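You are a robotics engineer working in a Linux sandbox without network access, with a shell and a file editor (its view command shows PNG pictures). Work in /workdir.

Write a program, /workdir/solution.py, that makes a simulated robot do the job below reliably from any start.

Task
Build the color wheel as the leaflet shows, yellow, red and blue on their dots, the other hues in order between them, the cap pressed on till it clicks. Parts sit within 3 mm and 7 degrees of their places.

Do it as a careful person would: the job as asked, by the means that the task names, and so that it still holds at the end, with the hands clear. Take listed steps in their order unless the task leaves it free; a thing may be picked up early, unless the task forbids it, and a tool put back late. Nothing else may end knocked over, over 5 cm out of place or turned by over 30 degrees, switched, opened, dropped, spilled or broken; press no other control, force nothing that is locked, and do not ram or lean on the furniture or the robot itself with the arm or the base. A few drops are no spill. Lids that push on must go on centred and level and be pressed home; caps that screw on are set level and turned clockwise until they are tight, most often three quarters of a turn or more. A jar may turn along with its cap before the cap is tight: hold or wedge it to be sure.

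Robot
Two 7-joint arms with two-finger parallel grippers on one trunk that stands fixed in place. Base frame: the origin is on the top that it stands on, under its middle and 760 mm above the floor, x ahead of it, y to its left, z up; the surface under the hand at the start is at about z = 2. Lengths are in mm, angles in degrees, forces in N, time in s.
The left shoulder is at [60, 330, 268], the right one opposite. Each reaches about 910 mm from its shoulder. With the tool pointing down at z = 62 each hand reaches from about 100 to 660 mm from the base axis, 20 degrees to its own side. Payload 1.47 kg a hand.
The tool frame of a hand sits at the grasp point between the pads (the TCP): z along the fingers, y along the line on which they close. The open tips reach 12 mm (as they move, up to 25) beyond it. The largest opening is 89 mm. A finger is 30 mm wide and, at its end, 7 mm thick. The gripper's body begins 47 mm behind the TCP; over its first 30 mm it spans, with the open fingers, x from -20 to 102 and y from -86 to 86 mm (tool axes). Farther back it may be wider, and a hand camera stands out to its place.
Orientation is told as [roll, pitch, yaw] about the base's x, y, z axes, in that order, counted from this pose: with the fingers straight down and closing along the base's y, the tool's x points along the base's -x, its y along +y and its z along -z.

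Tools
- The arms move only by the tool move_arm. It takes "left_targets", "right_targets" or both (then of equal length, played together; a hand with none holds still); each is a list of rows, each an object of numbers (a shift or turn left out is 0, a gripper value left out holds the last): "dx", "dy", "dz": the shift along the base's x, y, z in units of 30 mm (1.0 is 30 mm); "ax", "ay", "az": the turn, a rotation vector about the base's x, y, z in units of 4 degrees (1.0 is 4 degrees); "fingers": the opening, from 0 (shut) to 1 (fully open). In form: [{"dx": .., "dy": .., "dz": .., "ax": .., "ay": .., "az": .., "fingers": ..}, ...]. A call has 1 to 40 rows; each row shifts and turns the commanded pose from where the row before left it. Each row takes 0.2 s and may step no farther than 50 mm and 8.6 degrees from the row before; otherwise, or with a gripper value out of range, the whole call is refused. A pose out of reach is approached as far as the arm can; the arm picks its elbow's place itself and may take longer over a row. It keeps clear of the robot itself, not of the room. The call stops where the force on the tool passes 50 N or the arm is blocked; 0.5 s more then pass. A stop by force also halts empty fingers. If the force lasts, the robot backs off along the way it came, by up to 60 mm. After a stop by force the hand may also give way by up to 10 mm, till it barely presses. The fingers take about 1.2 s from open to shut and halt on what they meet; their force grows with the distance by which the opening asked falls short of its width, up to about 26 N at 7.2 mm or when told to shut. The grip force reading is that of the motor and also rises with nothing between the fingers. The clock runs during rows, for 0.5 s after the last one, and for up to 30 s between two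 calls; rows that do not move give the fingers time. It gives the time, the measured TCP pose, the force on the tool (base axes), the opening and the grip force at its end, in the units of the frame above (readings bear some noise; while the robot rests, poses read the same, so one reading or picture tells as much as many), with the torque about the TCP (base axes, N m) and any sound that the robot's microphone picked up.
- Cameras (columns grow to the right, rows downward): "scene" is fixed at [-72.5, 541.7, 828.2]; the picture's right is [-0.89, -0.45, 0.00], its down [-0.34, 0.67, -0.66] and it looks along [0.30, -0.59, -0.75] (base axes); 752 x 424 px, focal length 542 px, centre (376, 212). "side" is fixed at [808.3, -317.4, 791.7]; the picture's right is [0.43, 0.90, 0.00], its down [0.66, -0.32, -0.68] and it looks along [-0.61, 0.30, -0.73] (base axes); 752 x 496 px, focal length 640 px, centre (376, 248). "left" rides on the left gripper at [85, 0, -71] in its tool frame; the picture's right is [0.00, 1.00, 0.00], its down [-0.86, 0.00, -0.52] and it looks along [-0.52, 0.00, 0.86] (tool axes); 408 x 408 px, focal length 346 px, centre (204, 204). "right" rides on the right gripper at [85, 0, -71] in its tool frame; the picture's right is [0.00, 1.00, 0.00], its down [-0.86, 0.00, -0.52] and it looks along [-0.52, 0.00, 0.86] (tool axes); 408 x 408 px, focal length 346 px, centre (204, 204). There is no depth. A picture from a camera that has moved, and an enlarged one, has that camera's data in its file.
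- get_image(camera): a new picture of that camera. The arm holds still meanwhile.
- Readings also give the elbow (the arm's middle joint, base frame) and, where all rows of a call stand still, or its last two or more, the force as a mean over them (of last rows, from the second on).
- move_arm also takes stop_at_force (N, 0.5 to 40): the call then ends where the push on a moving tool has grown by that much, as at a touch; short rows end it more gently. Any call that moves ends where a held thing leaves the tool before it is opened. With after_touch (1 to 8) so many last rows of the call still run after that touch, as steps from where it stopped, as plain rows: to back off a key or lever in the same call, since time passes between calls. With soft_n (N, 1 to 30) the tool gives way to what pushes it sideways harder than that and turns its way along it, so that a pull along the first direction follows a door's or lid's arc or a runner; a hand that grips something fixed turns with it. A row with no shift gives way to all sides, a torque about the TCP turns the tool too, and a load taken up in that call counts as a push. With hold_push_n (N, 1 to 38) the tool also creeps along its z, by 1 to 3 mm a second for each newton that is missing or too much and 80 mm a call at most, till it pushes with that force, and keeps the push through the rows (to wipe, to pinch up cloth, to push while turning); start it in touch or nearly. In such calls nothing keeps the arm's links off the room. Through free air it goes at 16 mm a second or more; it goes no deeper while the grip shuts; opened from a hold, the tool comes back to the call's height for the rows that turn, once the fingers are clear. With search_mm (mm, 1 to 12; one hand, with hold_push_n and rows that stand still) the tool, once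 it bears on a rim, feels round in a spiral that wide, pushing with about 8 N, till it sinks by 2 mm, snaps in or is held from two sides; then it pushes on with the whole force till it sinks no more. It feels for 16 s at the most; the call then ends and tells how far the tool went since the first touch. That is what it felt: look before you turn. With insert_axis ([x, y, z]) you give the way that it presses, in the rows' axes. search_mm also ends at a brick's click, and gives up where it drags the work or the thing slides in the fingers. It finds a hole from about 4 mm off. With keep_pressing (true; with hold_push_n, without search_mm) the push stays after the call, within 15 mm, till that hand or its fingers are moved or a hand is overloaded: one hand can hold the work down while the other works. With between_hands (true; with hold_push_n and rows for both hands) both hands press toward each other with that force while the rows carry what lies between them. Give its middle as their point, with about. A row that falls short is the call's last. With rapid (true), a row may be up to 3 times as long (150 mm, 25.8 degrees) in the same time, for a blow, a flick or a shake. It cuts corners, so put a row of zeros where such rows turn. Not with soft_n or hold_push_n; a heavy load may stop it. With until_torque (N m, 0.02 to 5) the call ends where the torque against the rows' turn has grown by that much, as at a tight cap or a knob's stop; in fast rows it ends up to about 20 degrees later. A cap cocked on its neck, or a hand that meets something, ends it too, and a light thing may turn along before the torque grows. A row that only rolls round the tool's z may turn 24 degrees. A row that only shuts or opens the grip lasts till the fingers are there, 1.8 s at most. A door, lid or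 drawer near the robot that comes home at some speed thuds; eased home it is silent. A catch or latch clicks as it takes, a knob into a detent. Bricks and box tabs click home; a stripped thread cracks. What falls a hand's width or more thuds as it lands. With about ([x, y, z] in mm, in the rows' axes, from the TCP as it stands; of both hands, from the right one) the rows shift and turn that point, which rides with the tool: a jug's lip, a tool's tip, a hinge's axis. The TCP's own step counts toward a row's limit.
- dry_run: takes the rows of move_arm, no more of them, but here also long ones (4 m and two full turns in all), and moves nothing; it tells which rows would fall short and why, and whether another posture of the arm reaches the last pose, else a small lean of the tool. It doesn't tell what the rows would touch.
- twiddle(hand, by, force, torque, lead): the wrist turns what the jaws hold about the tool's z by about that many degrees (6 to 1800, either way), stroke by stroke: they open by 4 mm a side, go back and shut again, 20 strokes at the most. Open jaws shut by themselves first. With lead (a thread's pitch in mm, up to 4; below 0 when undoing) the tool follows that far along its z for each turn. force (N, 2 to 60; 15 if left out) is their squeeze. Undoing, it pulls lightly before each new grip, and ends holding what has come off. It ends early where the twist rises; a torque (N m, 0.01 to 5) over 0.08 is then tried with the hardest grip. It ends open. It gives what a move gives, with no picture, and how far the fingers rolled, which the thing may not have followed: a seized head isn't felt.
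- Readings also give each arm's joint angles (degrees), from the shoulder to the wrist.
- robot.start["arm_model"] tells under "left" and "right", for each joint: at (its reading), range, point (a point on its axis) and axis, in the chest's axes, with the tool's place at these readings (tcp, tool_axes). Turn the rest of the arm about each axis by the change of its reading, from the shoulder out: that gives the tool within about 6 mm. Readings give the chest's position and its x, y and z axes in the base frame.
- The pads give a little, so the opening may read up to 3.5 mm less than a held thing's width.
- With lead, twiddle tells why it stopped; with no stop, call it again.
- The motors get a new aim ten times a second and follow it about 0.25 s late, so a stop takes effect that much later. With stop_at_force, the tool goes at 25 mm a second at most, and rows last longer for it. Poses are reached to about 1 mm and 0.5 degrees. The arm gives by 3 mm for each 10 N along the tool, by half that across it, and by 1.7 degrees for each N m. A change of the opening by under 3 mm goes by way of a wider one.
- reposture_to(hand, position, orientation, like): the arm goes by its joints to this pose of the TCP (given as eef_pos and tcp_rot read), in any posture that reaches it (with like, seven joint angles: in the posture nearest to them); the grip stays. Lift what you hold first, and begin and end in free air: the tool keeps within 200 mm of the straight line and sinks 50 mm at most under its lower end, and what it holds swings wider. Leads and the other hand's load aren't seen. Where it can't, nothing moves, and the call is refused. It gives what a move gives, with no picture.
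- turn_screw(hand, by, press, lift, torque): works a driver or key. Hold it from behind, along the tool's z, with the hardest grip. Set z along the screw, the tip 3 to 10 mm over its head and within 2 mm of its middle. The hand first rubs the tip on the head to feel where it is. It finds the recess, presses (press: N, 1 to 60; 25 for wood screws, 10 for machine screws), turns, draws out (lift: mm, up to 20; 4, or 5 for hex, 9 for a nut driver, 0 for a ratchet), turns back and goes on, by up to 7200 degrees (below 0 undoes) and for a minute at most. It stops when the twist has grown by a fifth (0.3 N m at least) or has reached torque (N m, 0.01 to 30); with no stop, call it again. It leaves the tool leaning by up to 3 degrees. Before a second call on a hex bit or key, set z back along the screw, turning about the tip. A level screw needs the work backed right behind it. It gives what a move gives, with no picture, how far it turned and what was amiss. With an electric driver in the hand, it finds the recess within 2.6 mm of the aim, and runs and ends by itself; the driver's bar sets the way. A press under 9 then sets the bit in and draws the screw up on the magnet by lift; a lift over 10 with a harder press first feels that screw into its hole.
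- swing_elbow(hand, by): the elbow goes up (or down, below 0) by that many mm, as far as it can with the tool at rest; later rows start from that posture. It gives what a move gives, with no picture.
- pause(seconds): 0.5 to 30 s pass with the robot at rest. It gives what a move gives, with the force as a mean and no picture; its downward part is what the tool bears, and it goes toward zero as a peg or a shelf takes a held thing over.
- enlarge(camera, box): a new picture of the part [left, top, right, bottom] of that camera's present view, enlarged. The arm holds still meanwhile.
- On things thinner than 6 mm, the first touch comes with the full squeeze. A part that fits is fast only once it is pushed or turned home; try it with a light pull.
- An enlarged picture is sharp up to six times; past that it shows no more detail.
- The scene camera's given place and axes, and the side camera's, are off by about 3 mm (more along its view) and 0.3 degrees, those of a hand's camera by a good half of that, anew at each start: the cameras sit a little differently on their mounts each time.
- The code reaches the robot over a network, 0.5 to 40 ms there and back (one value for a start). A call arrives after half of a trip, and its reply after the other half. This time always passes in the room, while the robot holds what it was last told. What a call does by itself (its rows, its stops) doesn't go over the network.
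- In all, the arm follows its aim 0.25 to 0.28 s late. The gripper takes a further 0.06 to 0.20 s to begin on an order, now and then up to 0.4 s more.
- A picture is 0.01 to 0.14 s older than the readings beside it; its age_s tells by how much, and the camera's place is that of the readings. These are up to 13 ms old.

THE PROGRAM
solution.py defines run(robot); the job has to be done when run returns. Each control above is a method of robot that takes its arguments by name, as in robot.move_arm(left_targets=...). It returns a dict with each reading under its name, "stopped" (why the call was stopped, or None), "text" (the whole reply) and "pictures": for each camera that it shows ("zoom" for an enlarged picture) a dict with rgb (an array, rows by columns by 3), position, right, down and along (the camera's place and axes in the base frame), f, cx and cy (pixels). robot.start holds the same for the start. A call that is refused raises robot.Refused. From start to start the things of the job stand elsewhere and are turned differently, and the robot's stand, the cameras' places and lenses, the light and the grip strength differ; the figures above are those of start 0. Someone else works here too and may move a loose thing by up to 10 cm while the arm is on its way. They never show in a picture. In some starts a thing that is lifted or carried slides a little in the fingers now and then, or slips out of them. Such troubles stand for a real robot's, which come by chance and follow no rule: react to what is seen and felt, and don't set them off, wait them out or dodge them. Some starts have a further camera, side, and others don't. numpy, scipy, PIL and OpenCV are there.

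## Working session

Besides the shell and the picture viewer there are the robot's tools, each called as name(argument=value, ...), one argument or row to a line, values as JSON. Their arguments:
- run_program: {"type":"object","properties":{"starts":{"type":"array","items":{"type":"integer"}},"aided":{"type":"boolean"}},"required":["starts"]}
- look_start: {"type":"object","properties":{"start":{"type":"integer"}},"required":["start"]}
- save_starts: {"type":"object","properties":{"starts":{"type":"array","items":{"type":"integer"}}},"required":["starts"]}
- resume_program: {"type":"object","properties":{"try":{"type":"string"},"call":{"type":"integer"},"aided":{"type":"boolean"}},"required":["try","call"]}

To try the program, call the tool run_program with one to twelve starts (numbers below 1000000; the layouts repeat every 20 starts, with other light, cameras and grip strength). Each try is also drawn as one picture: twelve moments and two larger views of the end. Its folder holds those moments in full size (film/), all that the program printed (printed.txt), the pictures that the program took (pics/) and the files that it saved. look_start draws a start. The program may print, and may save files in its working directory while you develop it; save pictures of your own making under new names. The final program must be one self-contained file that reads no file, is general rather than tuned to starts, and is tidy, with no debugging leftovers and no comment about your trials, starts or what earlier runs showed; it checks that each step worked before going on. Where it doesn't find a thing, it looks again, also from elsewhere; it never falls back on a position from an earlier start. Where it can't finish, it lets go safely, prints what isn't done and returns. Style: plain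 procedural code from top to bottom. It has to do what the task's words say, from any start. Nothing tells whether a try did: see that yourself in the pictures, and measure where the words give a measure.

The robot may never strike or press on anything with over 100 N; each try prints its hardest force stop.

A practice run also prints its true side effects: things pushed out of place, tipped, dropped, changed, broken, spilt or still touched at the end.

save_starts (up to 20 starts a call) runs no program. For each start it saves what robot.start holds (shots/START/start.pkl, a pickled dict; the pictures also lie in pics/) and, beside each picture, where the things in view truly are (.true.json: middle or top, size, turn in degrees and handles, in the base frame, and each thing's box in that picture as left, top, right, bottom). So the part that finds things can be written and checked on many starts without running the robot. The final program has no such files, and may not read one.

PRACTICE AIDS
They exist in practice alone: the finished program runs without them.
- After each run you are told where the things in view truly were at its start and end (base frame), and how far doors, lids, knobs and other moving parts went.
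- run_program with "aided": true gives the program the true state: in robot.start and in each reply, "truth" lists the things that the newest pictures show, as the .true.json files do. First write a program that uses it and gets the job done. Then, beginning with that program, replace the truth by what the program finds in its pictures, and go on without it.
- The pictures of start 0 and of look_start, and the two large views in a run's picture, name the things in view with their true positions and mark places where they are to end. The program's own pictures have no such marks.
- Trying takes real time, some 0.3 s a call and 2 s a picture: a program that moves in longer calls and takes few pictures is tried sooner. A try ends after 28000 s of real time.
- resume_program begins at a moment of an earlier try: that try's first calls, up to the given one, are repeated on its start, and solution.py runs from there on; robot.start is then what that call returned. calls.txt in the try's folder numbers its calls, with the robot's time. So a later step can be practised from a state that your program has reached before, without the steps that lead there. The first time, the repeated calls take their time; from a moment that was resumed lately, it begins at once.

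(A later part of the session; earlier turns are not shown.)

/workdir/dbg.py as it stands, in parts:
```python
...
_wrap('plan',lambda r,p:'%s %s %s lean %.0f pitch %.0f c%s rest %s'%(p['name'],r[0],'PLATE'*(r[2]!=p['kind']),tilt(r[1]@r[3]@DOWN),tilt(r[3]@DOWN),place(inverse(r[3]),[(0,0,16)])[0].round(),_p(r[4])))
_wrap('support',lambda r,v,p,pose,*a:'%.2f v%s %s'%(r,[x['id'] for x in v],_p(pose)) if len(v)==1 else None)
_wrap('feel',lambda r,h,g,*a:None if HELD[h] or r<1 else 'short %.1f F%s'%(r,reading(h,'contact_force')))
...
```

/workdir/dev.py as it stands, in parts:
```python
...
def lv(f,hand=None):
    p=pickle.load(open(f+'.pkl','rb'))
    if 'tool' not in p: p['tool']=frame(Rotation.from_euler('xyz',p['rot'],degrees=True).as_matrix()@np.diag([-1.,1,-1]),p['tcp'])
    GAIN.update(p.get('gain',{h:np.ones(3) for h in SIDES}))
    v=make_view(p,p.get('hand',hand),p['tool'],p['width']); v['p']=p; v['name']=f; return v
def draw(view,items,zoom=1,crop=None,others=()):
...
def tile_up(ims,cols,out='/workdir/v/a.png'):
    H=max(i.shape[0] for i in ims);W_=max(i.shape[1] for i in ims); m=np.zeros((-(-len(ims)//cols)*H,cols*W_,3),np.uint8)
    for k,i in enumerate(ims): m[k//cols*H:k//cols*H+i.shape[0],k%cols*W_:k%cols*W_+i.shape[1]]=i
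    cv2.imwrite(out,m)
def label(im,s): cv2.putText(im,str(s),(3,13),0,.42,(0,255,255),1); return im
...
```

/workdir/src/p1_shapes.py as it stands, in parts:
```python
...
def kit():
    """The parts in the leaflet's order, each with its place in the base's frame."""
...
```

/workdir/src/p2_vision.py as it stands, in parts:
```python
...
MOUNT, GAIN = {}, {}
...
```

run_program(
  starts=[26,27,28,29,30,31,32,33,34,36,38,39],
  aided=true,
)

```text
start 26: the program ran to its end; ended at 2371 s after 1533 calls; force stops 0; side effects: none; picture: runs/024_start26/film.png
truly, at the start (base frame, mm): color wheel base middle [230.0, 4.0, 34.0], turned -169.0 degrees; yellow tile middle [267.0, 265.0, 23.0], turned -90.0 degrees; amber tile middle [325.0, 210.0, 21.0], turned -98.0 degrees; orange tile middle [209.0, 320.0, 23.0], turned 90.0 degrees; vermilion tile middle [341.0, 413.0, 19.0], turned -86.0 degrees; red tile middle [209.0, 210.0, 23.0], turned -105.0 degrees; magenta tile middle [325.0, 320.0, 21.0], turned -105.0 degrees; violet tile middle [164.0, 385.0, 19.0], turned 75.0 degrees; indigo tile middle [267.0, 320.0, 21.0], turned -98.0 degrees; blue tile middle [325.0, 265.0, 23.0], turned 80.0 degrees; teal tile middle [209.0, 265.0, 21.0], turned -80.0 degrees; green tile middle [267.0, 210.0, 23.0], turned 90.0 degrees; lime tile middle [267.0, 375.0, 21.0], turned 80.0 degrees; yellow center piece middle [265.0, -213.0, 23.0], turned -90.0 degrees; red center piece middle [323.0, -213.0, 23.0], turned -90.0 degrees; blue center piece middle [170.0, -207.0, 20.0], turned 81.0 degrees
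truly, at the end (base frame, mm): color wheel base middle [223.0, -3.0, 34.0], turned -168.0 degrees; yellow tile middle [237.0, -68.0, 32.0], turned -168.0 degrees; amber tile middle [202.0, -66.0, 30.0], turned 162.0 degrees; orange tile middle [173.0, -47.0, 31.0], turned 132.0 degrees; vermilion tile middle [157.0, -16.0, 29.0], turned 102.0 degrees; red tile middle [160.0, 19.0, 31.0], turned 72.0 degrees; magenta tile middle [179.0, 48.0, 30.0], turned 42.0 degrees; violet tile middle [209.0, 63.0, 32.0], turned 11.0 degrees; indigo tile middle [244.0, 60.0, 31.0], turned -18.0 degrees; blue tile middle [273.0, 42.0, 33.0], turned -48.0 degrees; teal tile middle [289.0, 11.0, 31.0], turned -78.0 degrees; green tile middle [287.0, -23.0, 33.0], turned -108.0 degrees; lime tile middle [268.0, -52.0, 31.0], turned -138.0 degrees; yellow center piece middle [229.0, -32.0, 32.0], turned -168.0 degrees; red center piece middle [195.0, 7.0, 31.0], turned 71.0 degrees; blue center piece middle [245.0, 18.0, 32.0], turned -48.0 degrees
Stopped: no grip was found for the pointer.
Not done: pointer, cap.

start 27: the simulator could not run this start; take another

start 28: the program ran to its end; ended at 1239 s after 825 calls; force stops 0; side effects: none; picture: runs/024_start28/film.png
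truly, at the start (base frame, mm): color wheel base middle [263.0, -17.0, 35.0], turned 3.0 degrees; yellow tile middle [267.0, 265.0, 23.0], turned -90.0 degrees; amber tile middle [341.0, 186.0, 21.0], turned -128.0 degrees; orange tile middle [209.0, 320.0, 23.0], turned 90.0 degrees; vermilion tile middle [325.0, 375.0, 21.0], turned -80.0 degrees; red tile middle [209.0, 210.0, 23.0], turned -105.0 degrees; magenta tile middle [325.0, 320.0, 21.0], turned -105.0 degrees; violet tile middle [179.0, 391.0, 23.0], turned -70.0 degrees; indigo tile middle [267.0, 320.0, 21.0], turned -98.0 degrees; blue tile middle [325.0, 265.0, 23.0], turned 80.0 degrees; teal tile middle [209.0, 265.0, 21.0], turned -80.0 degrees; green tile middle [267.0, 210.0, 23.0], turned 90.0 degrees; lime tile middle [267.0, 375.0, 21.0], turned 80.0 degrees; yellow center piece middle [265.0, -213.0, 23.0], turned -90.0 degrees; red center piece middle [326.0, -170.0, 23.0], turned 78.0 degrees; blue center piece middle [207.0, -213.0, 23.0], turned -90.0 degrees
truly, at the end (base frame, mm): color wheel base middle [263.0, -17.0, 35.0], turned 3.0 degrees; yellow tile middle [259.0, 50.0, 33.0], turned 3.0 degrees; amber tile middle [294.0, 43.0, 31.0], turned -27.0 degrees; orange tile middle [320.0, 20.0, 33.0], turned -57.0 degrees; vermilion tile middle [330.0, -13.0, 31.0], turned -87.0 degrees; red tile middle [323.0, -46.0, 33.0], turned -116.0 degrees; magenta tile middle [301.0, -73.0, 31.0], turned -147.0 degrees; violet tile middle [267.0, -83.0, 33.0], turned -177.0 degrees; indigo tile middle [233.0, -76.0, 31.0], turned 153.0 degrees; blue tile middle [207.0, -54.0, 33.0], turned 123.0 degrees; teal tile middle [197.0, -20.0, 31.0], turned 93.0 degrees; green tile middle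 [204.0, 14.0, 33.0], turned 63.0 degrees; lime tile middle [226.0, 39.0, 31.0], turned 33.0 degrees; yellow center piece middle [262.0, 13.0, 33.0], turned 4.0 degrees; red center piece middle [290.0, -30.0, 33.0], turned -117.0 degrees; blue center piece middle [239.0, -33.0, 33.0], turned 123.0 degrees
The color wheel is built.

start 29: the program ran to its end; ended at 1385 s after 907 calls; force stops 0; side effects: none; picture: runs/024_start29/film.png
truly, at the start (base frame, mm): color wheel base middle [240.0, -69.0, 34.0], turned -179.0 degrees; yellow tile middle [267.0, 166.0, 23.0], turned -90.0 degrees; amber tile middle [333.0, 95.0, 21.0], turned 25.0 degrees; orange tile middle [209.0, 221.0, 23.0], turned 90.0 degrees; vermilion tile middle [325.0, 275.0, 21.0], turned -80.0 degrees; red tile middle [209.0, 111.0, 23.0], turned -105.0 degrees; magenta tile middle [325.0, 221.0, 21.0], turned -105.0 degrees; violet tile middle [213.0, 294.0, 23.0], turned 175.0 degrees; indigo tile middle [267.0, 221.0, 21.0], turned -98.0 degrees; blue tile middle [325.0, 165.0, 23.0], turned 80.0 degrees; teal tile middle [209.0, 165.0, 21.0], turned -80.0 degrees; green tile middle [267.0, 111.0, 23.0], turned 90.0 degrees; lime tile middle [267.0, 275.0, 21.0], turned 80.0 degrees; yellow center piece middle [265.0, -290.0, 23.0], turned -94.0 degrees; red center piece middle [323.0, -294.0, 23.0], turned -94.0 degrees; blue center piece middle [179.0, -274.0, 23.0], turned -150.0 degrees
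truly, at the end (base frame, mm): color wheel base middle [240.0, -69.0, 34.0], turned -179.0 degrees; yellow tile middle [241.0, -136.0, 32.0], turned -180.0 degrees; amber tile middle [207.0, -128.0, 30.0], turned 151.0 degrees; orange tile middle [182.0, -103.0, 31.0], turned 121.0 degrees; vermilion tile middle [173.0, -70.0, 29.0], turned 91.0 degrees; red tile middle [181.0, -37.0, 31.0], turned 61.0 degrees; magenta tile middle [206.0, -12.0, 30.0], turned 31.0 degrees; violet tile middle [240.0, -2.0, 32.0], turned 1.0 degrees; indigo tile middle [273.0, -11.0, 31.0], turned -29.0 degrees; blue tile middle [298.0, -35.0, 33.0], turned -59.0 degrees; teal tile middle [307.0, -68.0, 31.0], turned -89.0 degrees; green tile middle [299.0, -102.0, 33.0], turned -120.0 degrees; lime tile middle [275.0, -127.0, 31.0], turned -149.0 degrees; yellow center piece middle [241.0, -100.0, 32.0], turned -179.0 degrees; red center piece middle [214.0, -54.0, 31.0], turned 60.0 degrees; blue center piece middle [266.0, -54.0, 32.0], turned -60.0 degrees
The color wheel is built.

start 30: the program ran to its end; ended at 1376 s after 922 calls; force stops 0; side effects: none; picture: runs/024_start30/film.png
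truly, at the start (base frame, mm): color wheel base middle [267.0, -90.0, 35.0], turned -90.0 degrees; yellow tile middle [267.0, 165.0, 23.0], turned -90.0 degrees; amber tile middle [325.0, 110.0, 21.0], turned -98.0 degrees; orange tile middle [209.0, 220.0, 23.0], turned 90.0 degrees; vermilion tile middle [325.0, 275.0, 21.0], turned -80.0 degrees; red tile middle [169.0, 96.0, 20.0], turned 67.0 degrees; magenta tile middle [325.0, 220.0, 21.0], turned -105.0 degrees; violet tile middle [209.0, 275.0, 23.0], turned -90.0 degrees; indigo tile middle [267.0, 220.0, 21.0], turned -98.0 degrees; blue tile middle [325.0, 165.0, 23.0], turned 80.0 degrees; teal tile middle [209.0, 165.0, 21.0], turned -80.0 degrees; green tile middle [267.0, 110.0, 23.0], turned 90.0 degrees; lime tile middle [267.0, 275.0, 21.0], turned 80.0 degrees; yellow center piece middle [265.0, -313.0, 23.0], turned -90.0 degrees; red center piece middle [323.0, -313.0, 23.0], turned -90.0 degrees; blue center piece middle [178.0, -266.0, 23.0], turned 107.0 degrees
truly, at the end (base frame, mm): color wheel base middle [267.0, -90.0, 35.0], turned -90.0 degrees; yellow tile middle [334.0, -90.0, 33.0], turned -91.0 degrees; amber tile middle [325.0, -123.0, 31.0], turned -120.0 degrees; orange tile middle [300.0, -148.0, 33.0], turned -151.0 degrees; vermilion tile middle [267.0, -157.0, 31.0], turned 179.0 degrees; red tile middle [233.0, -148.0, 33.0], turned 150.0 degrees; magenta tile middle [208.0, -123.0, 31.0], turned 120.0 degrees; violet tile middle [200.0, -89.0, 33.0], turned 89.0 degrees; indigo tile middle [209.0, -56.0, 31.0], turned 59.0 degrees; blue tile middle [233.0, -32.0, 33.0], turned 29.0 degrees; teal tile middle [268.0, -23.0, 31.0], turned -1.0 degrees; green tile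 middle [301.0, -32.0, 33.0], turned -30.0 degrees; lime tile middle [325.0, -56.0, 31.0], turned -60.0 degrees; yellow center piece middle [296.0, -90.0, 33.0], turned -91.0 degrees; red center piece middle [252.0, -115.0, 33.0], turned 149.0 degrees; blue center piece middle [252.0, -64.0, 33.0], turned 29.0 degrees
The color wheel is built.

start 31: the program ran to its end; ended at 1338 s after 920 calls; force stops 0; side effects: none; picture: runs/024_start31/film.png
truly, at the start (base frame, mm): color wheel base middle [235.0, -33.0, 35.0], turned -106.0 degrees; yellow tile middle [267.0, 215.0, 23.0], turned -90.0 degrees; amber tile middle [325.0, 160.0, 21.0], turned -98.0 degrees; orange tile middle [183.0, 270.0, 23.0], turned -15.0 degrees; vermilion tile middle [335.0, 366.0, 17.0], turned 144.0 degrees; red tile middle [211.0, 119.0, 19.0], turned -60.0 degrees; magenta tile middle [325.0, 270.0, 21.0], turned -105.0 degrees; violet tile middle [180.0, 365.0, 19.0], turned 161.0 degrees; indigo tile middle [267.0, 270.0, 21.0], turned -98.0 degrees; blue tile middle [325.0, 215.0, 23.0], turned 80.0 degrees; teal tile middle [209.0, 215.0, 21.0], turned -80.0 degrees; green tile middle [267.0, 160.0, 23.0], turned 90.0 degrees; lime tile middle [275.0, 344.0, 21.0], turned -94.0 degrees; yellow center piece middle [252.0, -250.0, 23.0], turned -95.0 degrees; red center piece middle [317.0, -242.0, 23.0], turned 67.0 degrees; blue center piece middle [173.0, -268.0, 23.0], turned 82.0 degrees
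truly, at the end (base frame, mm): color wheel base middle [233.0, -32.0, 34.0], turned -105.0 degrees; yellow tile middle [298.0, -50.0, 33.0], turned -105.0 degrees; amber tile middle [281.0, -80.0, 31.0], turned -135.0 degrees; orange tile middle [250.0, -97.0, 32.0], turned -166.0 degrees; vermilion tile middle [216.0, -97.0, 30.0], turned 165.0 degrees; red tile middle [186.0, -79.0, 31.0], turned 134.0 degrees; magenta tile middle [168.0, -49.0, 29.0], turned 105.0 degrees; violet tile middle [169.0, -15.0, 30.0], turned 75.0 degrees; indigo tile middle [186.0, 15.0, 29.0], turned 45.0 degrees; blue tile middle [217.0, 32.0, 31.0], turned 15.0 degrees; teal tile middle [251.0, 32.0, 30.0], turned -15.0 degrees; green tile middle [282.0, 15.0, 32.0], turned -45.0 degrees; lime tile middle [298.0, -16.0, 31.0], turned -75.0 degrees; yellow center piece middle [262.0, -40.0, 32.0], turned -105.0 degrees; red center piece middle [212.0, -54.0, 31.0], turned 135.0 degrees; blue center piece middle [226.0, -3.0, 31.0], turned 15.0 degrees
The color wheel is built.

start 32: the program ran to its end; ended at 1244 s after 833 calls; force stops 0; side effects: none; picture: runs/024_start32/film.png
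truly, at the start (base frame, mm): color wheel base middle [267.0, 2.0, 35.0], turned -90.0 degrees; yellow tile middle [267.0, 265.0, 23.0], turned -90.0 degrees; amber tile middle [325.0, 210.0, 21.0], turned -98.0 degrees; orange tile middle [209.0, 320.0, 23.0], turned 90.0 degrees; vermilion tile middle [325.0, 375.0, 21.0], turned -80.0 degrees; red tile middle [209.0, 210.0, 23.0], turned -105.0 degrees; magenta tile middle [325.0, 320.0, 21.0], turned -105.0 degrees; violet tile middle [165.0, 377.0, 18.0], turned -174.0 degrees; indigo tile middle [267.0, 320.0, 21.0], turned -98.0 degrees; blue tile middle [325.0, 265.0, 23.0], turned 80.0 degrees; teal tile middle [209.0, 265.0, 21.0], turned -80.0 degrees; green tile middle [267.0, 210.0, 23.0], turned 90.0 degrees; lime tile middle [267.0, 375.0, 21.0], turned 80.0 degrees; yellow center piece middle [265.0, -213.0, 23.0], turned -90.0 degrees; red center piece middle [325.0, -148.0, 21.0], turned -79.0 degrees; blue center piece middle [207.0, -213.0, 23.0], turned -90.0 degrees
truly, at the end (base frame, mm): color wheel base middle [267.0, 2.0, 35.0], turned -90.0 degrees; yellow tile middle [334.0, 2.0, 33.0], turned -90.0 degrees; amber tile middle [325.0, 210.0, 21.0], turned -98.0 degrees; orange tile middle [300.0, -56.0, 33.0], turned -150.0 degrees; vermilion tile middle [325.0, 375.0, 21.0], turned -80.0 degrees; red tile middle [233.0, -55.0, 33.0], turned 149.0 degrees; magenta tile middle [325.0, 320.0, 21.0], turned -105.0 degrees; violet tile middle [200.0, 2.0, 33.0], turned 90.0 degrees; indigo tile middle [267.0, 320.0, 21.0], turned -98.0 degrees; blue tile middle [233.0, 61.0, 33.0], turned 30.0 degrees; teal tile middle [209.0, 265.0, 21.0], turned -80.0 degrees; green tile middle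 [300.0, 61.0, 33.0], turned -30.0 degrees; lime tile middle [267.0, 375.0, 21.0], turned 80.0 degrees; yellow center piece middle [296.0, 2.0, 33.0], turned -90.0 degrees; red center piece middle [252.0, -23.0, 33.0], turned 150.0 degrees; blue center piece middle [252.0, 29.0, 33.0], turned 29.0 degrees
Stopped: the orange tile was not found.
Not done: orange tile, lime tile, teal tile, indigo tile, magenta tile, vermilion tile, amber tile, collar, pointer, cap.

start 33: the program ran to its end; ended at 1318 s after 883 calls; force stops 0; side effects: none; picture: runs/024_start33/film.png
truly, at the start (base frame, mm): color wheel base middle [222.0, 22.0, 34.0], turned 97.0 degrees; yellow tile middle [267.0, 265.0, 23.0], turned -90.0 degrees; amber tile middle [332.0, 186.0, 21.0], turned -127.0 degrees; orange tile middle [179.0, 327.0, 23.0], turned -178.0 degrees; vermilion tile middle [334.0, 389.0, 21.0], turned 18.0 degrees; red tile middle [209.0, 210.0, 23.0], turned -105.0 degrees; magenta tile middle [325.0, 320.0, 21.0], turned -105.0 degrees; violet tile middle [182.0, 414.0, 20.0], turned 154.0 degrees; indigo tile middle [267.0, 320.0, 21.0], turned -98.0 degrees; blue tile middle [325.0, 265.0, 23.0], turned 80.0 degrees; teal tile middle [209.0, 265.0, 21.0], turned -80.0 degrees; green tile middle [267.0, 210.0, 23.0], turned 90.0 degrees; lime tile middle [267.0, 375.0, 21.0], turned 80.0 degrees; yellow center piece middle [262.0, -199.0, 23.0], turned -91.0 degrees; red center piece middle [320.0, -200.0, 23.0], turned -91.0 degrees; blue center piece middle [167.0, -198.0, 20.0], turned -86.0 degrees
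truly, at the end (base frame, mm): color wheel base middle [221.0, 23.0, 34.0], turned 97.0 degrees; yellow tile middle [155.0, 15.0, 30.0], turned 97.0 degrees; amber tile middle [159.0, 49.0, 29.0], turned 67.0 degrees; orange tile middle [181.0, 76.0, 31.0], turned 37.0 degrees; vermilion tile middle [213.0, 90.0, 30.0], turned 7.0 degrees; red tile middle [248.0, 85.0, 32.0], turned -23.0 degrees; magenta tile middle [275.0, 63.0, 31.0], turned -53.0 degrees; violet tile middle [288.0, 31.0, 33.0], turned -83.0 degrees; indigo tile middle [283.0, -3.0, 31.0], turned -113.0 degrees; blue tile middle [261.0, -31.0, 32.0], turned -143.0 degrees; teal tile middle [229.0, -43.0, 30.0], turned -173.0 degrees; green tile middle [195.0, -38.0, 31.0], turned 157.0 degrees; lime tile middle [168.0, -18.0, 29.0], turned 127.0 degrees; yellow center piece middle [191.0, 19.0, 31.0], turned 97.0 degrees; red center piece middle [234.0, 50.0, 32.0], turned -24.0 degrees; blue center piece middle [239.0, -1.0, 32.0], turned -143.0 degrees
The color wheel is built.

start 34: the program ran to its end; ended at 1628 s after 1022 calls; force stops 0; side effects: none; picture: runs/024_start34/film.png
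truly, at the start (base frame, mm): color wheel base middle [220.0, -60.0, 34.0], turned 70.0 degrees; yellow tile middle [267.0, 165.0, 23.0], turned -90.0 degrees; amber tile middle [325.0, 110.0, 21.0], turned -98.0 degrees; orange tile middle [209.0, 220.0, 23.0], turned 90.0 degrees; vermilion tile middle [325.0, 275.0, 21.0], turned -80.0 degrees; red tile middle [209.0, 110.0, 23.0], turned -105.0 degrees; magenta tile middle [325.0, 220.0, 21.0], turned -105.0 degrees; violet tile middle [162.0, 280.0, 18.0], turned 104.0 degrees; indigo tile middle [267.0, 220.0, 21.0], turned -98.0 degrees; blue tile middle [325.0, 165.0, 23.0], turned 80.0 degrees; teal tile middle [209.0, 165.0, 21.0], turned -80.0 degrees; green tile middle [267.0, 110.0, 23.0], turned 90.0 degrees; lime tile middle [267.0, 316.0, 17.0], turned 118.0 degrees; yellow center piece middle [262.0, -274.0, 23.0], turned 92.0 degrees; red center piece middle [328.0, -240.0, 20.0], turned -92.0 degrees; blue center piece middle [169.0, -304.0, 21.0], turned 140.0 degrees
truly, at the end (base frame, mm): color wheel base middle [209.0, -58.0, 34.0], turned 68.0 degrees; yellow tile middle [146.0, -34.0, 30.0], turned 68.0 degrees; amber tile middle [168.0, -6.0, 29.0], turned 39.0 degrees; orange tile middle [200.0, 8.0, 31.0], turned 9.0 degrees; vermilion tile middle [234.0, 3.0, 30.0], turned -21.0 degrees; red tile middle [262.0, -17.0, 32.0], turned -52.0 degrees; magenta tile middle [275.0, -49.0, 31.0], turned -82.0 degrees; violet tile middle [271.0, -83.0, 33.0], turned -112.0 degrees; indigo tile middle [251.0, -110.0, 31.0], turned -142.0 degrees; blue tile middle [219.0, -125.0, 32.0], turned -171.0 degrees; teal tile middle [184.0, -121.0, 30.0], turned 159.0 degrees; green tile middle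 [157.0, -100.0, 31.0], turned 129.0 degrees; lime tile middle [142.0, -69.0, 29.0], turned 99.0 degrees; yellow center piece middle [181.0, -48.0, 31.0], turned 69.0 degrees; red center piece middle [232.0, -40.0, 32.0], turned -51.0 degrees; blue center piece middle [213.0, -88.0, 32.0], turned -172.0 degrees
The color wheel is built.

start 36: the program ran to its end; ended at 1180 s after 787 calls; force stops 0; side effects: none; picture: runs/024_start36/film.png
truly, at the start (base frame, mm): color wheel base middle [233.0, -7.0, 35.0], turned 162.0 degrees; yellow tile middle [267.0, 265.0, 23.0], turned -90.0 degrees; amber tile middle [338.0, 195.0, 21.0], turned 19.0 degrees; orange tile middle [209.0, 320.0, 23.0], turned 90.0 degrees; vermilion tile middle [325.0, 375.0, 21.0], turned -80.0 degrees; red tile middle [209.0, 210.0, 23.0], turned -105.0 degrees; magenta tile middle [325.0, 320.0, 21.0], turned -105.0 degrees; violet tile middle [209.0, 375.0, 23.0], turned -90.0 degrees; indigo tile middle [267.0, 320.0, 21.0], turned -98.0 degrees; blue tile middle [325.0, 265.0, 23.0], turned 80.0 degrees; teal tile middle [209.0, 265.0, 21.0], turned -80.0 degrees; green tile middle [267.0, 210.0, 23.0], turned 90.0 degrees; lime tile middle [268.0, 383.0, 21.0], turned 83.0 degrees; yellow center piece middle [265.0, -213.0, 23.0], turned -90.0 degrees; red center piece middle [323.0, -213.0, 23.0], turned -90.0 degrees; blue center piece middle [165.0, -183.0, 19.0], turned -124.0 degrees
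truly, at the end (base frame, mm): color wheel base middle [233.0, -7.0, 35.0], turned 162.0 degrees; yellow tile middle [212.0, -70.0, 33.0], turned 162.0 degrees; amber tile middle [183.0, -51.0, 31.0], turned 132.0 degrees; orange tile middle [168.0, -20.0, 32.0], turned 102.0 degrees; vermilion tile middle [170.0, 14.0, 31.0], turned 72.0 degrees; red tile middle [189.0, 42.0, 33.0], turned 41.0 degrees; magenta tile middle [220.0, 58.0, 31.0], turned 12.0 degrees; violet tile middle [254.0, 56.0, 33.0], turned -18.0 degrees; indigo tile middle [283.0, 37.0, 31.0], turned -48.0 degrees; blue tile middle [300.0, 6.0, 33.0], turned -78.0 degrees; teal tile middle [297.0, -29.0, 31.0], turned -109.0 degrees; green tile middle [278.0, -58.0, 33.0], turned -138.0 degrees; lime tile middle [247.0, -73.0, 31.0], turned -169.0 degrees; yellow center piece middle [224.0, -35.0, 33.0], turned 162.0 degrees; red center piece middle [214.0, 15.0, 33.0], turned 41.0 degrees; blue center piece middle [263.0, -2.0, 33.0], turned -78.0 degrees
The color wheel is built.

start 38: the program ran to its end; ended at 1283 s after 854 calls; force stops 0; side effects: none; picture: runs/024_start38/film.png
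truly, at the start (base frame, mm): color wheel base middle [222.0, -6.0, 34.0], turned 158.0 degrees; yellow tile middle [267.0, 265.0, 23.0], turned -90.0 degrees; amber tile middle [320.0, 201.0, 21.0], turned -15.0 degrees; orange tile middle [209.0, 320.0, 23.0], turned 90.0 degrees; vermilion tile middle [325.0, 375.0, 21.0], turned -80.0 degrees; red tile middle [202.0, 181.0, 23.0], turned -100.0 degrees; magenta tile middle [325.0, 321.0, 21.0], turned -105.0 degrees; violet tile middle [181.0, 416.0, 19.0], turned -7.0 degrees; indigo tile middle [267.0, 321.0, 21.0], turned -98.0 degrees; blue tile middle [325.0, 265.0, 23.0], turned 80.0 degrees; teal tile middle [167.0, 241.0, 17.0], turned -89.0 degrees; green tile middle [267.0, 210.0, 23.0], turned 90.0 degrees; lime tile middle [267.0, 375.0, 21.0], turned 80.0 degrees; yellow center piece middle [265.0, -213.0, 23.0], turned -90.0 degrees; red center piece middle [323.0, -213.0, 23.0], turned -90.0 degrees; blue center piece middle [207.0, -213.0, 23.0], turned -90.0 degrees
truly, at the end (base frame, mm): color wheel base middle [222.0, -6.0, 34.0], turned 158.0 degrees; yellow tile middle [197.0, -68.0, 32.0], turned 157.0 degrees; amber tile middle [169.0, -46.0, 30.0], turned 128.0 degrees; orange tile middle [156.0, -15.0, 31.0], turned 98.0 degrees; vermilion tile middle [160.0, 20.0, 29.0], turned 68.0 degrees; red tile middle [181.0, 48.0, 31.0], turned 38.0 degrees; magenta tile middle [214.0, 61.0, 30.0], turned 8.0 degrees; violet tile middle [247.0, 57.0, 32.0], turned -23.0 degrees; indigo tile middle [275.0, 36.0, 31.0], turned -53.0 degrees; blue tile middle [288.0, 3.0, 33.0], turned -83.0 degrees; teal tile middle [284.0, -31.0, 31.0], turned -112.0 degrees; green tile middle [263.0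, -59.0, 33.0], turned -142.0 degrees; lime tile middle [231.0, -72.0, 31.0], turned -173.0 degrees; yellow center piece middle [210.0, -33.0, 32.0], turned 157.0 degrees; red center piece middle [204.0, 18.0, 31.0], turned 38.0 degrees; blue center piece middle [252.0, -1.0, 32.0], turned -83.0 degrees
The color wheel is built.

start 39: the program ran to its end; ended at 1500 s after 975 calls; force stops 0; side effects: none; picture: runs/024_start39/film.png
truly, at the start (base frame, mm): color wheel base middle [234.0, -73.0, 34.0], turned 87.0 degrees; yellow tile middle [267.0, 165.0, 23.0], turned -90.0 degrees; amber tile middle [328.0, 94.0, 21.0], turned 87.0 degrees; orange tile middle [165.0, 211.0, 18.0], turned -112.0 degrees; vermilion tile middle [325.0, 275.0, 21.0], turned -80.0 degrees; red tile middle [204.0, 90.0, 23.0], turned 0.0 degrees; magenta tile middle [325.0, 221.0, 21.0], turned -105.0 degrees; violet tile middle [206.0, 293.0, 23.0], turned 26.0 degrees; indigo tile middle [267.0, 221.0, 21.0], turned -98.0 degrees; blue tile middle [325.0, 165.0, 23.0], turned 80.0 degrees; teal tile middle [217.0, 143.0, 21.0], turned 175.0 degrees; green tile middle [267.0, 110.0, 23.0], turned 90.0 degrees; lime tile middle [267.0, 275.0, 21.0], turned 80.0 degrees; yellow center piece middle [268.0, -309.0, 23.0], turned -90.0 degrees; red center piece middle [326.0, -309.0, 23.0], turned -90.0 degrees; blue center piece middle [210.0, -309.0, 23.0], turned -90.0 degrees
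truly, at the end (base frame, mm): color wheel base middle [234.0, -74.0, 34.0], turned 87.0 degrees; yellow tile middle [168.0, -71.0, 30.0], turned 87.0 degrees; amber tile middle [178.0, -37.0, 29.0], turned 57.0 degrees; orange tile middle [205.0, -15.0, 31.0], turned 27.0 degrees; vermilion tile middle [238.0, -7.0, 30.0], turned -3.0 degrees; red tile middle [270.0, -18.0, 32.0], turned -33.0 degrees; magenta tile middle [294.0, -44.0, 31.0], turned -64.0 degrees; violet tile middle [301.0, -78.0, 33.0], turned -93.0 degrees; indigo tile middle [290.0, -110.0, 31.0], turned -123.0 degrees; blue tile middle [264.0, -134.0, 32.0], turned -153.0 degrees; teal tile middle [230.0, -140.0, 30.0], turned 177.0 degrees; green tile middle [198.0, -129.0, 31.0], turned 147.0 degrees; lime tile middle [174.0, -104.0, 29.0], turned 116.0 degrees; yellow center piece middle [205.0, -72.0, 31.0], turned 87.0 degrees; red center piece middle [250.0, -49.0, 32.0], turned -33.0 degrees; blue center piece middle [248.0, -100.0, 32.0], turned -153.0 degrees
The color wheel is built.
```

```bash
cd /workdir; python an.py 024 0; grep -v '\] look' runs/024_start32/log.txt | grep -n -A60 'plan orange' | cut -c1-190 | sed 's/  */ /g' | head -48
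```

```text
== 024_start26 1531 2360 Stopped: no grip was found for the pointer. Not done: pointer, cap. 
== 024_start28 822 1231 The color wheel is built. 
== 024_start29 903 1375 The color wheel is built. 
== 024_start30 919 1366 The color wheel is built. 
== 024_start31 917 1330 The color wheel is built. 
== 024_start32 702 1040 Stopped: the orange tile was not found. Not done: orange tile, lime tile, teal tile, indigo tile, magenta tile, vermilio
== 024_start33 880 1308 The color wheel is built. 
== 024_start34 1019 1620 The color wheel is built. 
== 024_start36 784 1170 The color wheel is built. 
== 024_start38 851 1274 The color wheel is built. 
== 024_start39 972 1492 The color wheel is built. 
219:[608 910] plan orange tile left lean 30 pitch 30 c[-12. -0. 22.] rest None 
220-[612 917] support 0.90 v[158] [209.2 320.4 10.2] y180.0 t0.1 
221-[616 925] take_hold True w12.1 
222-[618 928] ! refused reposture_to it found no way there; nothing moved [300. -56. 128.] [ 49. 2. 0. 137. 46. 41. -107.]
223-[625 939] support 0.96 v[159] [300.1 -56.4 86.2] y-61.6 t0.3 
224-[625 939] held v159 True w12.1 s[96] n2 moved [ 0. 0.4 -0. -0.5 -0.1 1.1] off [ 0.1 -0.4 65.7 -0.1 -0.2 -1.5]
225-[626 939] base_in_place True 0.92 [ 0.1 0.4 0.1 0. -0. -0.1] 
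226-[629 943] support 0.83 v[161] [299.3 -55.4 30.4] y-61.2 t0.4 
227-[629 943] support 0.86 v[161] [299.3 -55.5 30.6] y-61.1 t0.8 
228-[629 943] support 0.84 v[161] [299.3 -56.8 33.4] y-60.2 t0.9 
229-[629 943] support 0.55 v[161] [299.3 -61. 25.7] y-56.6 t16.3 
230-[629 943] support 0.82 v[161] [299.4 -55.1 29.5] y-61.3 t1.0 
231-[629 943] support 0.47 v[161] [298.5 -58.2 29.6] y-54.4 t5.7 
232-[629 943] support 0.84 v[161] [299. -54.8 29.7] y-62.0 t10.2 
233-[629 943] support 0.77 v[161] [299.4 -55.2 30. ] y-61.4 t2.2 
234-[629 943] support 0.74 v[161] [299.5 -59.1 20.5] y-58.8 t16.6 
235-[629 943] support 0.73 v[161] [299.8 -56.1 33.1] y-59.8 t11.4 
236-[629 943] support 0.35 v[161] [293. -67.4 28.9] y-58.8 t17.6 
237-[629 943] support 0.51 v[161] [300.3 -60.4 24. ] y-57.6 t2.7 
238-[629 943] support 0.40 v[161] [306.6 -44.5 34.9] y-58.2 t21.5 
239-[629 943] support 0.85 v[161] [298.8 -55.9 32.1] y-61.2 t11.4 
240-[629 943] support 0.67 v[161] [299.1 -53.4 26.4] y-62.9 t9.0 
241-[629 943] support 0.74 v[161] [300.1 -55.8 33. ] y-59.5 t16.1 
242-[629 943] support 0.48 v[161] [292.1 -69.1 24.3] y-56.5 t21.0 
243-[629 943] support 0.40 v[161] [304.9 -44.9 28.8] y-57.7 t17.3 
244-[629 943] support 0.54 v[161] [298.5 -57.6 23. ] y-57.6 t17.0 
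245-[629 943] held v161 True w12.1 s[68 30] n38 moved [ 0. 0.5 0. -0.9 -0. 0.9] off [-1.2 -0.5 9.8 -0. 0.5 -1.1]
246-[631 945] support 0.87 v[162] [301.1 -56.4 29.2] y-59.3 t0.3 
247-[631 945] support 0.84 v[162] [299.8 -57.3 32.3] y-61.6 t0.9 
248-[631 945] support 0.60 v[162] [301.7 -53.7 32. ] y-62.4 t9.4 
249-[631 945] support 0.52 v[162] [299.8 -62.1 26. ] y-57.3 t17.5 
250-[631 945] support 0.84 v[162] [299.9 -56.1 29.5] y-62.4 t1.5 
251-[631 945] support 0.53 v[162] [299.9 -60.1 27.9] y-57.5 t2.5 
252-[631 945] support 0.73 v[162] [300.3 -54.5 26.5] y-59.7 t10.6 
253-[631 945] support 0.82 v[162] [300.7 -54.6 26.7] y-58.5 t3.4 
254-[631 945] support 0.82 v[162] [299.8 -59.6 22.3] y-59.9 t15.8 
255-[631 945] support 0.75 v[162] [300.5 -56.5 32.1] y-61.2 t13.1 
256-[631 945] support 0.34 v[162] [293.4 -70.1 28.2] y-57.1 t21.9 
257-[631 945] support 0.54 v[162] [300.1 -59.5 23.3] y-58.0 t3.5 
258-[631 945] support 0.36 v[162] [305. -46.1 31.2] y-54.8 t16.4 
259-[631 945] support 0.61 v[162] [298.1 -58.5 30.9] y-57.6 t20.3 
260-[631 945] support 0.67 v[162] [300.7 -54.1 24.7] y-61.1 t10.1 
261-[631 945] support 0.79 v[162] [300.8 -56.2 32.1] y-61.0 t17.2 
262-[631 945] support 0.31 v[162] [293.7 -70.2 22.8] y-55.5 t21.1 
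263-[631 945] support 0.35 v[162] [305.8 -45.8 27.4] y-56.7 t16.5 
264-[631 945] support 0.63 v[162] [299.1 -58.3 21.2] y-59.4 t18.2 
265-[631 945] held v162 True w12.1 s[61 34] n38 moved [-0. -0.4 -0. 0.6 -0.1 -0.6] off [ 0.5 0.5 8.6 0.1 -0.3 0.8]
266-[632 948] lower high 4.0 off [1.1 0.8 0.8] F[ 0.2 -0.4 0.2] 
```

```bash
cd /workdir; grep -v '\] look' runs/024_start26/log.txt | grep -E 'plan|install|follow_base|put_aside|take_hold False|resurvey|!|review|into_pocket|base_in_place False' | cut -c1-150 | sed 's/  */ /g' | head -100
```

```text
[71 122] plan blue center piece right lean 40 pitch 45 c[-12. -0. 22.] rest None 
[112 178] install DONE blue center piece (2.4s)
[118 186] plan red center piece left lean 0 pitch 0 c[ 0. 0. 20.] rest None 
[153 237] install DONE red center piece (3.0s)
[162 250] plan yellow center piece left lean 0 pitch 0 c[ 0. 0. 20.] rest None 
[193 298] install DONE yellow center piece (3.7s)
[200 307] plan blue tile left lean 15 pitch 15 c[12. 0. 21.] rest None 
[233 349] install DONE blue tile (2.8s)
[239 360] plan red tile right lean 15 pitch 15 c[ 0. 0. 24.] rest None 
[271 408] install DONE red tile (2.7s)
[280 424] plan yellow tile left lean 15 pitch 15 c[ 6. 0. 23.] rest None 
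[327 491] install DONE yellow tile (7.2s)
[336 505] plan green tile right lean 0 pitch 0 c[ 0. 0. 20.] rest None 
[373 552] install DONE green tile (3.2s)
[382 568] plan violet tile left lean 31 pitch 60 c[12. -0. 22.] rest [305.2 122. 10.6] y30.6 t39.1 (5.0s)
[402 601] put_aside [305. 122.6 11.6] y30.0 t39.1 
[409 614] plan violet tile left lean 15 pitch 15 c[12. 0. 21.] rest None 
[437 654] install DONE violet tile (9.5s)
[443 663] plan orange tile left lean 30 pitch 30 c[12. 0. 22.] rest None 
[473 704] install DONE orange tile (2.4s)
[479 713] plan lime tile left lean 15 pitch 15 c[11. 0. 22.] rest None 
[499 744] put_aside [312. 126.5 2.6] y35.4 t0.4 (1.1s)
[506 753] plan lime tile left lean 15 pitch 15 c[11. 0. 22.] rest None 
[538 798] install DONE lime tile (5.7s)
[544 807] plan teal tile left lean 30 pitch 30 c[11. 0. 22.] rest None 
[574 849] install DONE teal tile (3.7s)
[580 859] plan indigo tile right lean 15 pitch 15 c[ 6. 0. 23.] rest None 
[616 910] install DONE indigo tile (3.0s)
[625 926] plan magenta tile left lean 0 pitch 0 c[ 0. 0. 21.] rest None 
[655 967] install DONE magenta tile (2.8s)
[661 975] plan vermilion tile left lean 27 pitch 0 c[ 0. 0. 21.] rest None 
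[697 1021] into_pocket False 
[718 1049] into_pocket False 
[742 1082] install DONE vermilion tile (3.0s)
[748 1091] plan amber tile left lean 15 pitch 15 c[ 6. 0. 23.] rest None 
[785 1143] install DONE amber tile (4.2s)
[794 1154] follow_base [229.6 3.7 1.3] y-79.0 t1.3 0.86 
[794 1154] review astray ['yellow tile'] 0.5/1 0.7/1 0.3/1 0.6/1 0.2/1 1.4/1 0.2/1 0.7/1 0.5/1 0.8/1 0.9/1 0.9/1 0.7/1 0.9/1 0.6/1 s[90 87 63 79 83 60
[800 1162] install DONE yellow tile 
[809 1171] follow_base [229.3 3.9 1.2] y-79.0 t1.3 0.85 
[809 1171] review astray [] 0.5/1 0.7/1 0.3/1 0.6/1 0.2/1 1.1/1 0.2/1 0.7/1 0.5/1 0.8/1 0.9/1 0.9/1 0.7/1 0.9/1 0.6/1 s[89 86 70 83 84 56 77 84 80 85 
[818 1189] plan collar right lean 15 pitch 15 c[ 5. 0. 19.] rest None (2.5s)
[853 1261] plan collar left lean 15 pitch 15 c[10. 0. 19.] rest None (4.1s)
[871 1291] base_in_place False 0.43 [-0.4 -0.6 0.2 -0.1 -0.1 0.8] 
[899 1329] follow_base [223.8 -2.4 1.3] y-78.4 t1.1 0.93 (4.1s)
[922 1365] install DONE collar (27.2s)
[931 1383] plan pointer right lean 15 pitch 15 c[ 9. 0. 12.] rest None 
[952 1417] put_aside [308. 122.7 2.1] y90.0 t0.3 (1.7s)
[1010 1532] follow_base [224. -2.7 1.2] y-78.4 t1.4 0.86 
[1051 1588] resurvey (15.7s)
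[1234 1886] plan pointer right lean 6 pitch 15 c[ 9. 0. 12.] rest None 
[1244 1902] take_hold False w0.0 
[1293 1991] follow_base [223.9 -2.5 1.2] y-78.3 t1.2 0.89 
[1331 2043] resurvey (13.0s)
```

```bash
cd /workdir; python - <<'E'
import re
s=open('dbg.py').read()
s=s.replace("if len(v)==1 else None)","if len(v)==1 and p['paint'] else None)")
open('dbg.py','w').write(s)
E
cat > lg2.sh <<'E'
# lg2.sh rundir pattern nlines [width]: log after a pattern, without noise
grep -v -E '\] (look|support)' runs/$1/log.txt | grep -m1 -A$3 -E "$2" | sed 's/  */ /g; s/\[ /[/g' | cut -c1-${4:-170}
E
sh lg2.sh 024_start32 'plan orange' 22; echo; sh lg2.sh 024_start26 'plan collar' 75
```

```text
[608 910] plan orange tile left lean 30 pitch 30 c[-12. -0. 22.] rest None 
[616 925] take_hold True w12.1 
[618 928] ! refused reposture_to it found no way there; nothing moved [300. -56. 128.] [49. 2. 0. 137. 46. 41. -107.]
[625 939] held v159 True w12.1 s[96] n2 moved [0. 0.4 -0. -0.5 -0.1 1.1] off [0.1 -0.4 65.7 -0.1 -0.2 -1.5]
[626 939] base_in_place True 0.92 [0.1 0.4 0.1 0. -0. -0.1] 
[629 943] held v161 True w12.1 s[68 30] n38 moved [0. 0.5 0. -0.9 -0. 0.9] off [-1.2 -0.5 9.8 -0. 0.5 -1.1]
[631 945] held v162 True w12.1 s[61 34] n38 moved [-0. -0.4 -0. 0.6 -0.1 -0.6] off [0.5 0.5 8.6 0.1 -0.3 0.8]
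[632 948] lower high 4.0 off [1.1 0.8 0.8] F[0.2 -0.4 0.2] 
[634 950] lower high 2.8 off [0.2 -0.7 0.3] F[-0.3 0.6 -0.3] 
[636 953] lower high 1.7 off [-0.4 0.2 -0.2] F[0.2 0.3 -0.6] 
[646 964] inspect orange tile 0.40 [299.3 -56.5 21.6] y-59.8 t0.0 mid [299.3 -56.5 34.1] v[163, 164] true [300.0, -56.0, 33.0] y-60.0 t0 
[652 976] inspect orange tile 0.00 [209.2 320.5 10.9] y180.0 t0.0 mid [209.2 320.5 23.4] v[165, 166] true [300.0, -56.0, 33.0] y-60.0 t0 
[661 987] follow_base [266.7 2.4 2.3] y-0.1 t0.2 0.88 (1.1s)
[702 1040] note_parts missing ['orange tile'] (32.8s)
[702 1040] resurvey (36.0s)

[818 1189] plan collar right lean 15 pitch 15 c[5. 0. 19.] rest None (2.5s)
[826 1203] take_hold True w16.1 
[831 1210] held v186 True w16.1 s[90] n2 moved [-0.2 -0.1 -0.6 0.1 -0.1 -0.1] off [-0.4 0.6 62.1 -0.3 0.1 -135.1]
[832 1210] base_in_place True 0.90 [0.1 0.3 -0.1 -0. -0. 0. ] 
[835 1212] held v188 True w16.1 s[88] n2 moved [0. 0. -0.1 0. -0.1 -0. ] off [0.5 1.1 46.6 0.1 -0.3 -134.7]
[836 1213] lower high 42.2 off [-1.5 -1.5 0.3] F[-0.2 -0.1 0.6] 
[837 1231] onto_pin True high -0.3 
[847 1247] inspect collar 0.67 [222.1 -3. 24.1] y138.3 t0.0 mid [222.1 -3. 35.9] v[189, 190] (2.3s)
[853 1261] inspect collar 0.00 [270.1 -285.2 10.5] y8.3 t0.0 mid [270.1 -285.2 22.3] v[191, 192] (1.4s)
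[853 1261] locate collar 9.6 mm 1.3 deg [5.4 -7.9 -0.1 -0.4 -1.6] (8.4s)
[853 1261] plan collar left lean 15 pitch 15 c[10. 0. 19.] rest None (4.1s)
[865 1285] take_hold True w16.4 
[870 1291] held v194 True w16.3 s[87] n2 moved [-0.1 -0.6 -0.3 0.2 -0.1 -0.4] off [-0.4 1.4 62.1 -0.5 0.1 -119.7]
[871 1291] base_in_place False 0.43 [-0.4 -0.6 0.2 -0.1 -0.1 0.8] 
[899 1329] follow_base [223.8 -2.4 1.3] y-78.4 t1.1 0.93 (4.1s)
[906 1340] held v204 True w16.3 s[89] n2 moved [-0.1 0.1 -0.1 -0.2 -0.1 -0.1] off [0.1 1.1 62. 0. -0.1 -119.8]
[907 1340] base_in_place True 0.89 [0. 0.1 0. 0. -0. 0. ] 
[910 1343] held v206 True w16.3 s[61 61] n38 moved [0. -0. 0. 0.1 -0.1 -0.1] off [-0.1 0.9 47.3 -0.2 0. -119.7]
[912 1349] lower high 0.4 off [-0.4 -0.3 0.3] F[-1. 2.4 6. ] 
[912 1349] onto_pin True high 0.4 
[922 1365] inspect collar 0.79 [223. -1.9 24.4] y159.2 t0.0 mid [223. -1.9 36.2] v[207, 208] (4.8s)
[922 1365] locate collar 0.7 mm 1.1 deg [-0.6 -0.2 0.1 -0.7 -1.2] (4.8s)
[922 1365] install DONE collar (27.2s)
[931 1383] inspect pointer 0.85 [266.6 -347.8 16.3] y0.0 t0.1 mid [266.6 -347.8 21.7] v[209, 210] 
[931 1383] locate pointer 349.4 mm 78.4 deg 
[931 1383] plan pointer right lean 15 pitch 15 c[9. 0. 12.] rest None 
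[939 1396] take_hold True w22.2 
[944 1401] held v212 False w21.2 s[53 52] n38 moved [-0. -0. 0. -0. 0. 0.] off [0.1 1.1 37.3 0.2 -0. -180. ]
[947 1405] held v213 False w21.2 s[48 52] n38 moved [-0. -0. 0. -0. 0. 0.] off [-105.8 108.7 35. 0.2 1.5 168.3]
[949 1413] lower high 2.5 off [1.1 -0.8 -0. ] F[-0.1 0.9 0.9] 
[952 1417] put_aside [308. 122.7 2.1] y90.0 t0.3 (1.7s)
[959 1426] inspect pointer 0.41 [308.1 122.9 5.7] y90.3 t0.0 mid [308.1 122.9 11.1] v[214, 215] (1.0s)
[966 1454] inspect pointer 0.15 [266.3 -347.6 10.1] y-1.0 t0.0 mid [266.3 -347.6 15.5] v[216, 217] (1.1s)
[973 1465] inspect pointer 0.19 [424.7 -127.4 86.5] y84.1 t88.4 mid [430.1 -128.2 86.6] v[218, 219] (1.5s)
[988 1488] inspect pointer 0.39 [394.5 521.7 9.9] y165.9 t5.9 mid [394.9 522.1 15.2] v[222, 223] (2.9s)
[988 1488] inspect pointer 0.39 [394.5 521.7 9.9] y165.9 t5.9 mid [394.9 522.1 15.2] v[222, 223] (6.6s)
[1000 1515] inspect pointer 0.37 [368.6 520.5 3.7] y176.4 t7.9 mid [368.5 519.8 9. ] v[226, 227] (4.9s)
[1000 1515] inspect pointer 0.37 [368.6 520.5 3.7] y176.4 t7.9 mid [368.5 519.8 9. ] v[226, 227] (10.2s)
[1010 1532] follow_base [224. -2.7 1.2] y-78.4 t1.4 0.86 
[1051 1588] note_parts missing [] (12.8s)
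[1051 1588] resurvey (15.7s)
[1059 1622] inspect pointer 0.42 [294.6 -654.9 7.5] y179.1 t9.4 mid [293.7 -654.7 12.8] v[243, 244] (2.1s)
[1064 1629] inspect pointer 0.29 [129.3 -412.9 39.6] y9.3 t40.0 mid [126.5 -410.9 43.7] v[245] 
[1064 1629] inspect pointer 0.00 [91.3 -288.8 1.6] y-42.1 t0.0 mid [91.3 -288.8 7. ] v[] 
[1072 1640] inspect pointer 0.18 [434. -87.4 59.9] y33.5 t114.2 mid [429.2 -88.2 57.7] v[246, 247] (1.1s)
[1210 1846] inspect pointer 0.35 [364.1 552. 15.1] y-176.7 t105.7 mid [363.8 557.2 13.7] v[290, 291] (4.8s)
[1210 1846] inspect pointer 0.35 [364.1 552. 15.1] y-176.7 t105.7 mid [363.8 557.2 13.7] v[290, 291] (7.9s)
[1222 1867] inspect pointer 0.29 [339.5 520. 30.9] y-17.5 t38.1 mid [341.2 517.1 35.2] v[294, 295] (2.7s)
[1222 1867] inspect pointer 0.29 [339.5 520. 30.9] y-17.5 t38.1 mid [341.2 517.1 35.2] v[294, 295] (6.9s)
[1231 1882] inspect pointer 0.28 [325.2 -40.6 39.2] y-13.2 t41.6 mid [328.8 -40.9 43.2] v[296, 297] 
[1234 1886] inspect pointer 0.00 [93.4 299.7 1.6] y-127.2 t0.0 mid [93.4 299.7 7. ] v[] 
[1234 1886] locate pointer 657.3 mm 77.5 deg (104.5s)
[1234 1886] plan pointer right lean 6 pitch 15 c[9. 0. 12.] rest None 
[1241 1897] feel short 1.1 F[0.2 -0.1 -0.1] 
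[1244 1902] take_hold False w0.0 
[1251 1909] inspect pointer 0.33 [293.8 -655. 8.6] y179.6 t10.1 mid [293. -654.5 13.9] v[299, 300] 
[1265 1944] inspect pointer 0.29 [369.7 566.5 69.9] y-175.8 t97.3 mid [370.1 561.1 69.2] v[303, 304] (1.9s)
[1265 1944] inspect pointer 0.29 [369.7 566.5 69.9] y-175.8 t97.3 mid [370.1 561.1 69.2] v[303, 304] (4.2s)
[1271 1954] inspect pointer 0.32 [360.1 542.5 62.3] y2.7 t0.1 mid [360.1 542.5 67.7] v[305, 306] (5.3s)
[1280 1970] inspect pointer 0.26 [326. -41. 38.8] y-14.0 t41.3 mid [329.5 -41.6 42.8] v[307, 308] (1.1s)
[1283 1977] inspect pointer 0.00 [93.4 299.7 1.6] y-127.2 t0.0 mid [93.4 299.7 7. ] v[] 
[1293 1991] follow_base [223.9 -2.5 1.2] y-78.3 t1.2 0.89 
[1331 2043] note_parts missing [] (10.3s)
[1331 2043] resurvey (13.0s)
[1347 2083] inspect pointer 0.22 [336.2 -118.8 49.2] y54.8 t66.0 mid [341.1 -118.7 51.4] v[326, 327] 
[1347 2083] inspect pointer 0.22 [336.2 -118.8 49.2] y54.8 t66.0 mid [341.1 -118.7 51.4] v[326, 327] (2.8s)
[1357 2094] inspect pointer 0.30 [417. 493.1 38.5] y-16.7 t40.8 mid [420.5 493.1 42.5] v[328, 329] (4.3s)
[1367 2111] inspect pointer 0.24 [434.3 -131. 54.9] y83.1 t90.4 mid [429. -130.3 54.9] v[330, 331] (1.2s)
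[1372 2118] inspect pointer 0.25 [107.3 -376.8 3.3] y26.8 t9.3 mid [107. -376. 8.7] v[332] 
[1503 2314] inspect pointer 0.37 [413.7 497.9 1.6] y0.3 t0.0 mid [413.7 497.9 7. ] v[373, 374] (3.7s)
[1511 2327] inspect pointer 0.39 [284.7 -652.4 1.6] y177.3 t0.0 mid [284.7 -652.4 7. ] v[375, 376] (1.6s)
[1523 2350] inspect pointer 0.33 [285.6 -658.5 34.4] y176.8 t39.3 mid [288.7 -657. 38.5] v[379, 380] (1.3s)
[1523 2350] inspect pointer 0.33 [285.6 -658.5 34.4] y176.8 t39.3 mid [288.7 -657. 38.5] v[379, 380] (2.7s)
[1531 2360] inspect pointer 0.54 [370.6 558.9 2.6] y7.9 t5.2 mid [370.5 558.4 8. ] v[381, 382] (3.4s)
[1531 2360] locate pointer 582.4 mm 86.3 deg (96.6s)
```

```bash
cd /workdir; cat > sv.py <<'E'
# sv.py run part ids... : draw views (ids with a trailing + get the part's pose known then)
from dev import *
ims=[]
for a in sys.argv[1:]:
    if 'start' in a: d='runs/'+a; continue
    if not a[0].isdigit(): name=a.replace('_',' '); continue
    i=int(a.rstrip('+')); v=lv(d+'/v%03d'%i); MOUNT.update(v['p']['mount']); items=[]
    if a.endswith('+'):
        part=[p for p in kit() if p['name']==name][0]; pose=v['p']['poses'][name]
        if pose is None and v['p'].get('held') is not None: pose=v['p']['tool']@v['p']['held']
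        items=[(part['shape'],pose)] if pose is not None else []
    ims.append(label(cv2.resize(draw(v,items),(408,408)),'%d'%i))
tile_up(ims,4)
E
OMP_NUM_THREADS=1 python sv.py 024_start32 161 163 164 024_start26 pointer 209 212+ 213 214 215
```

```text
(no output)
```

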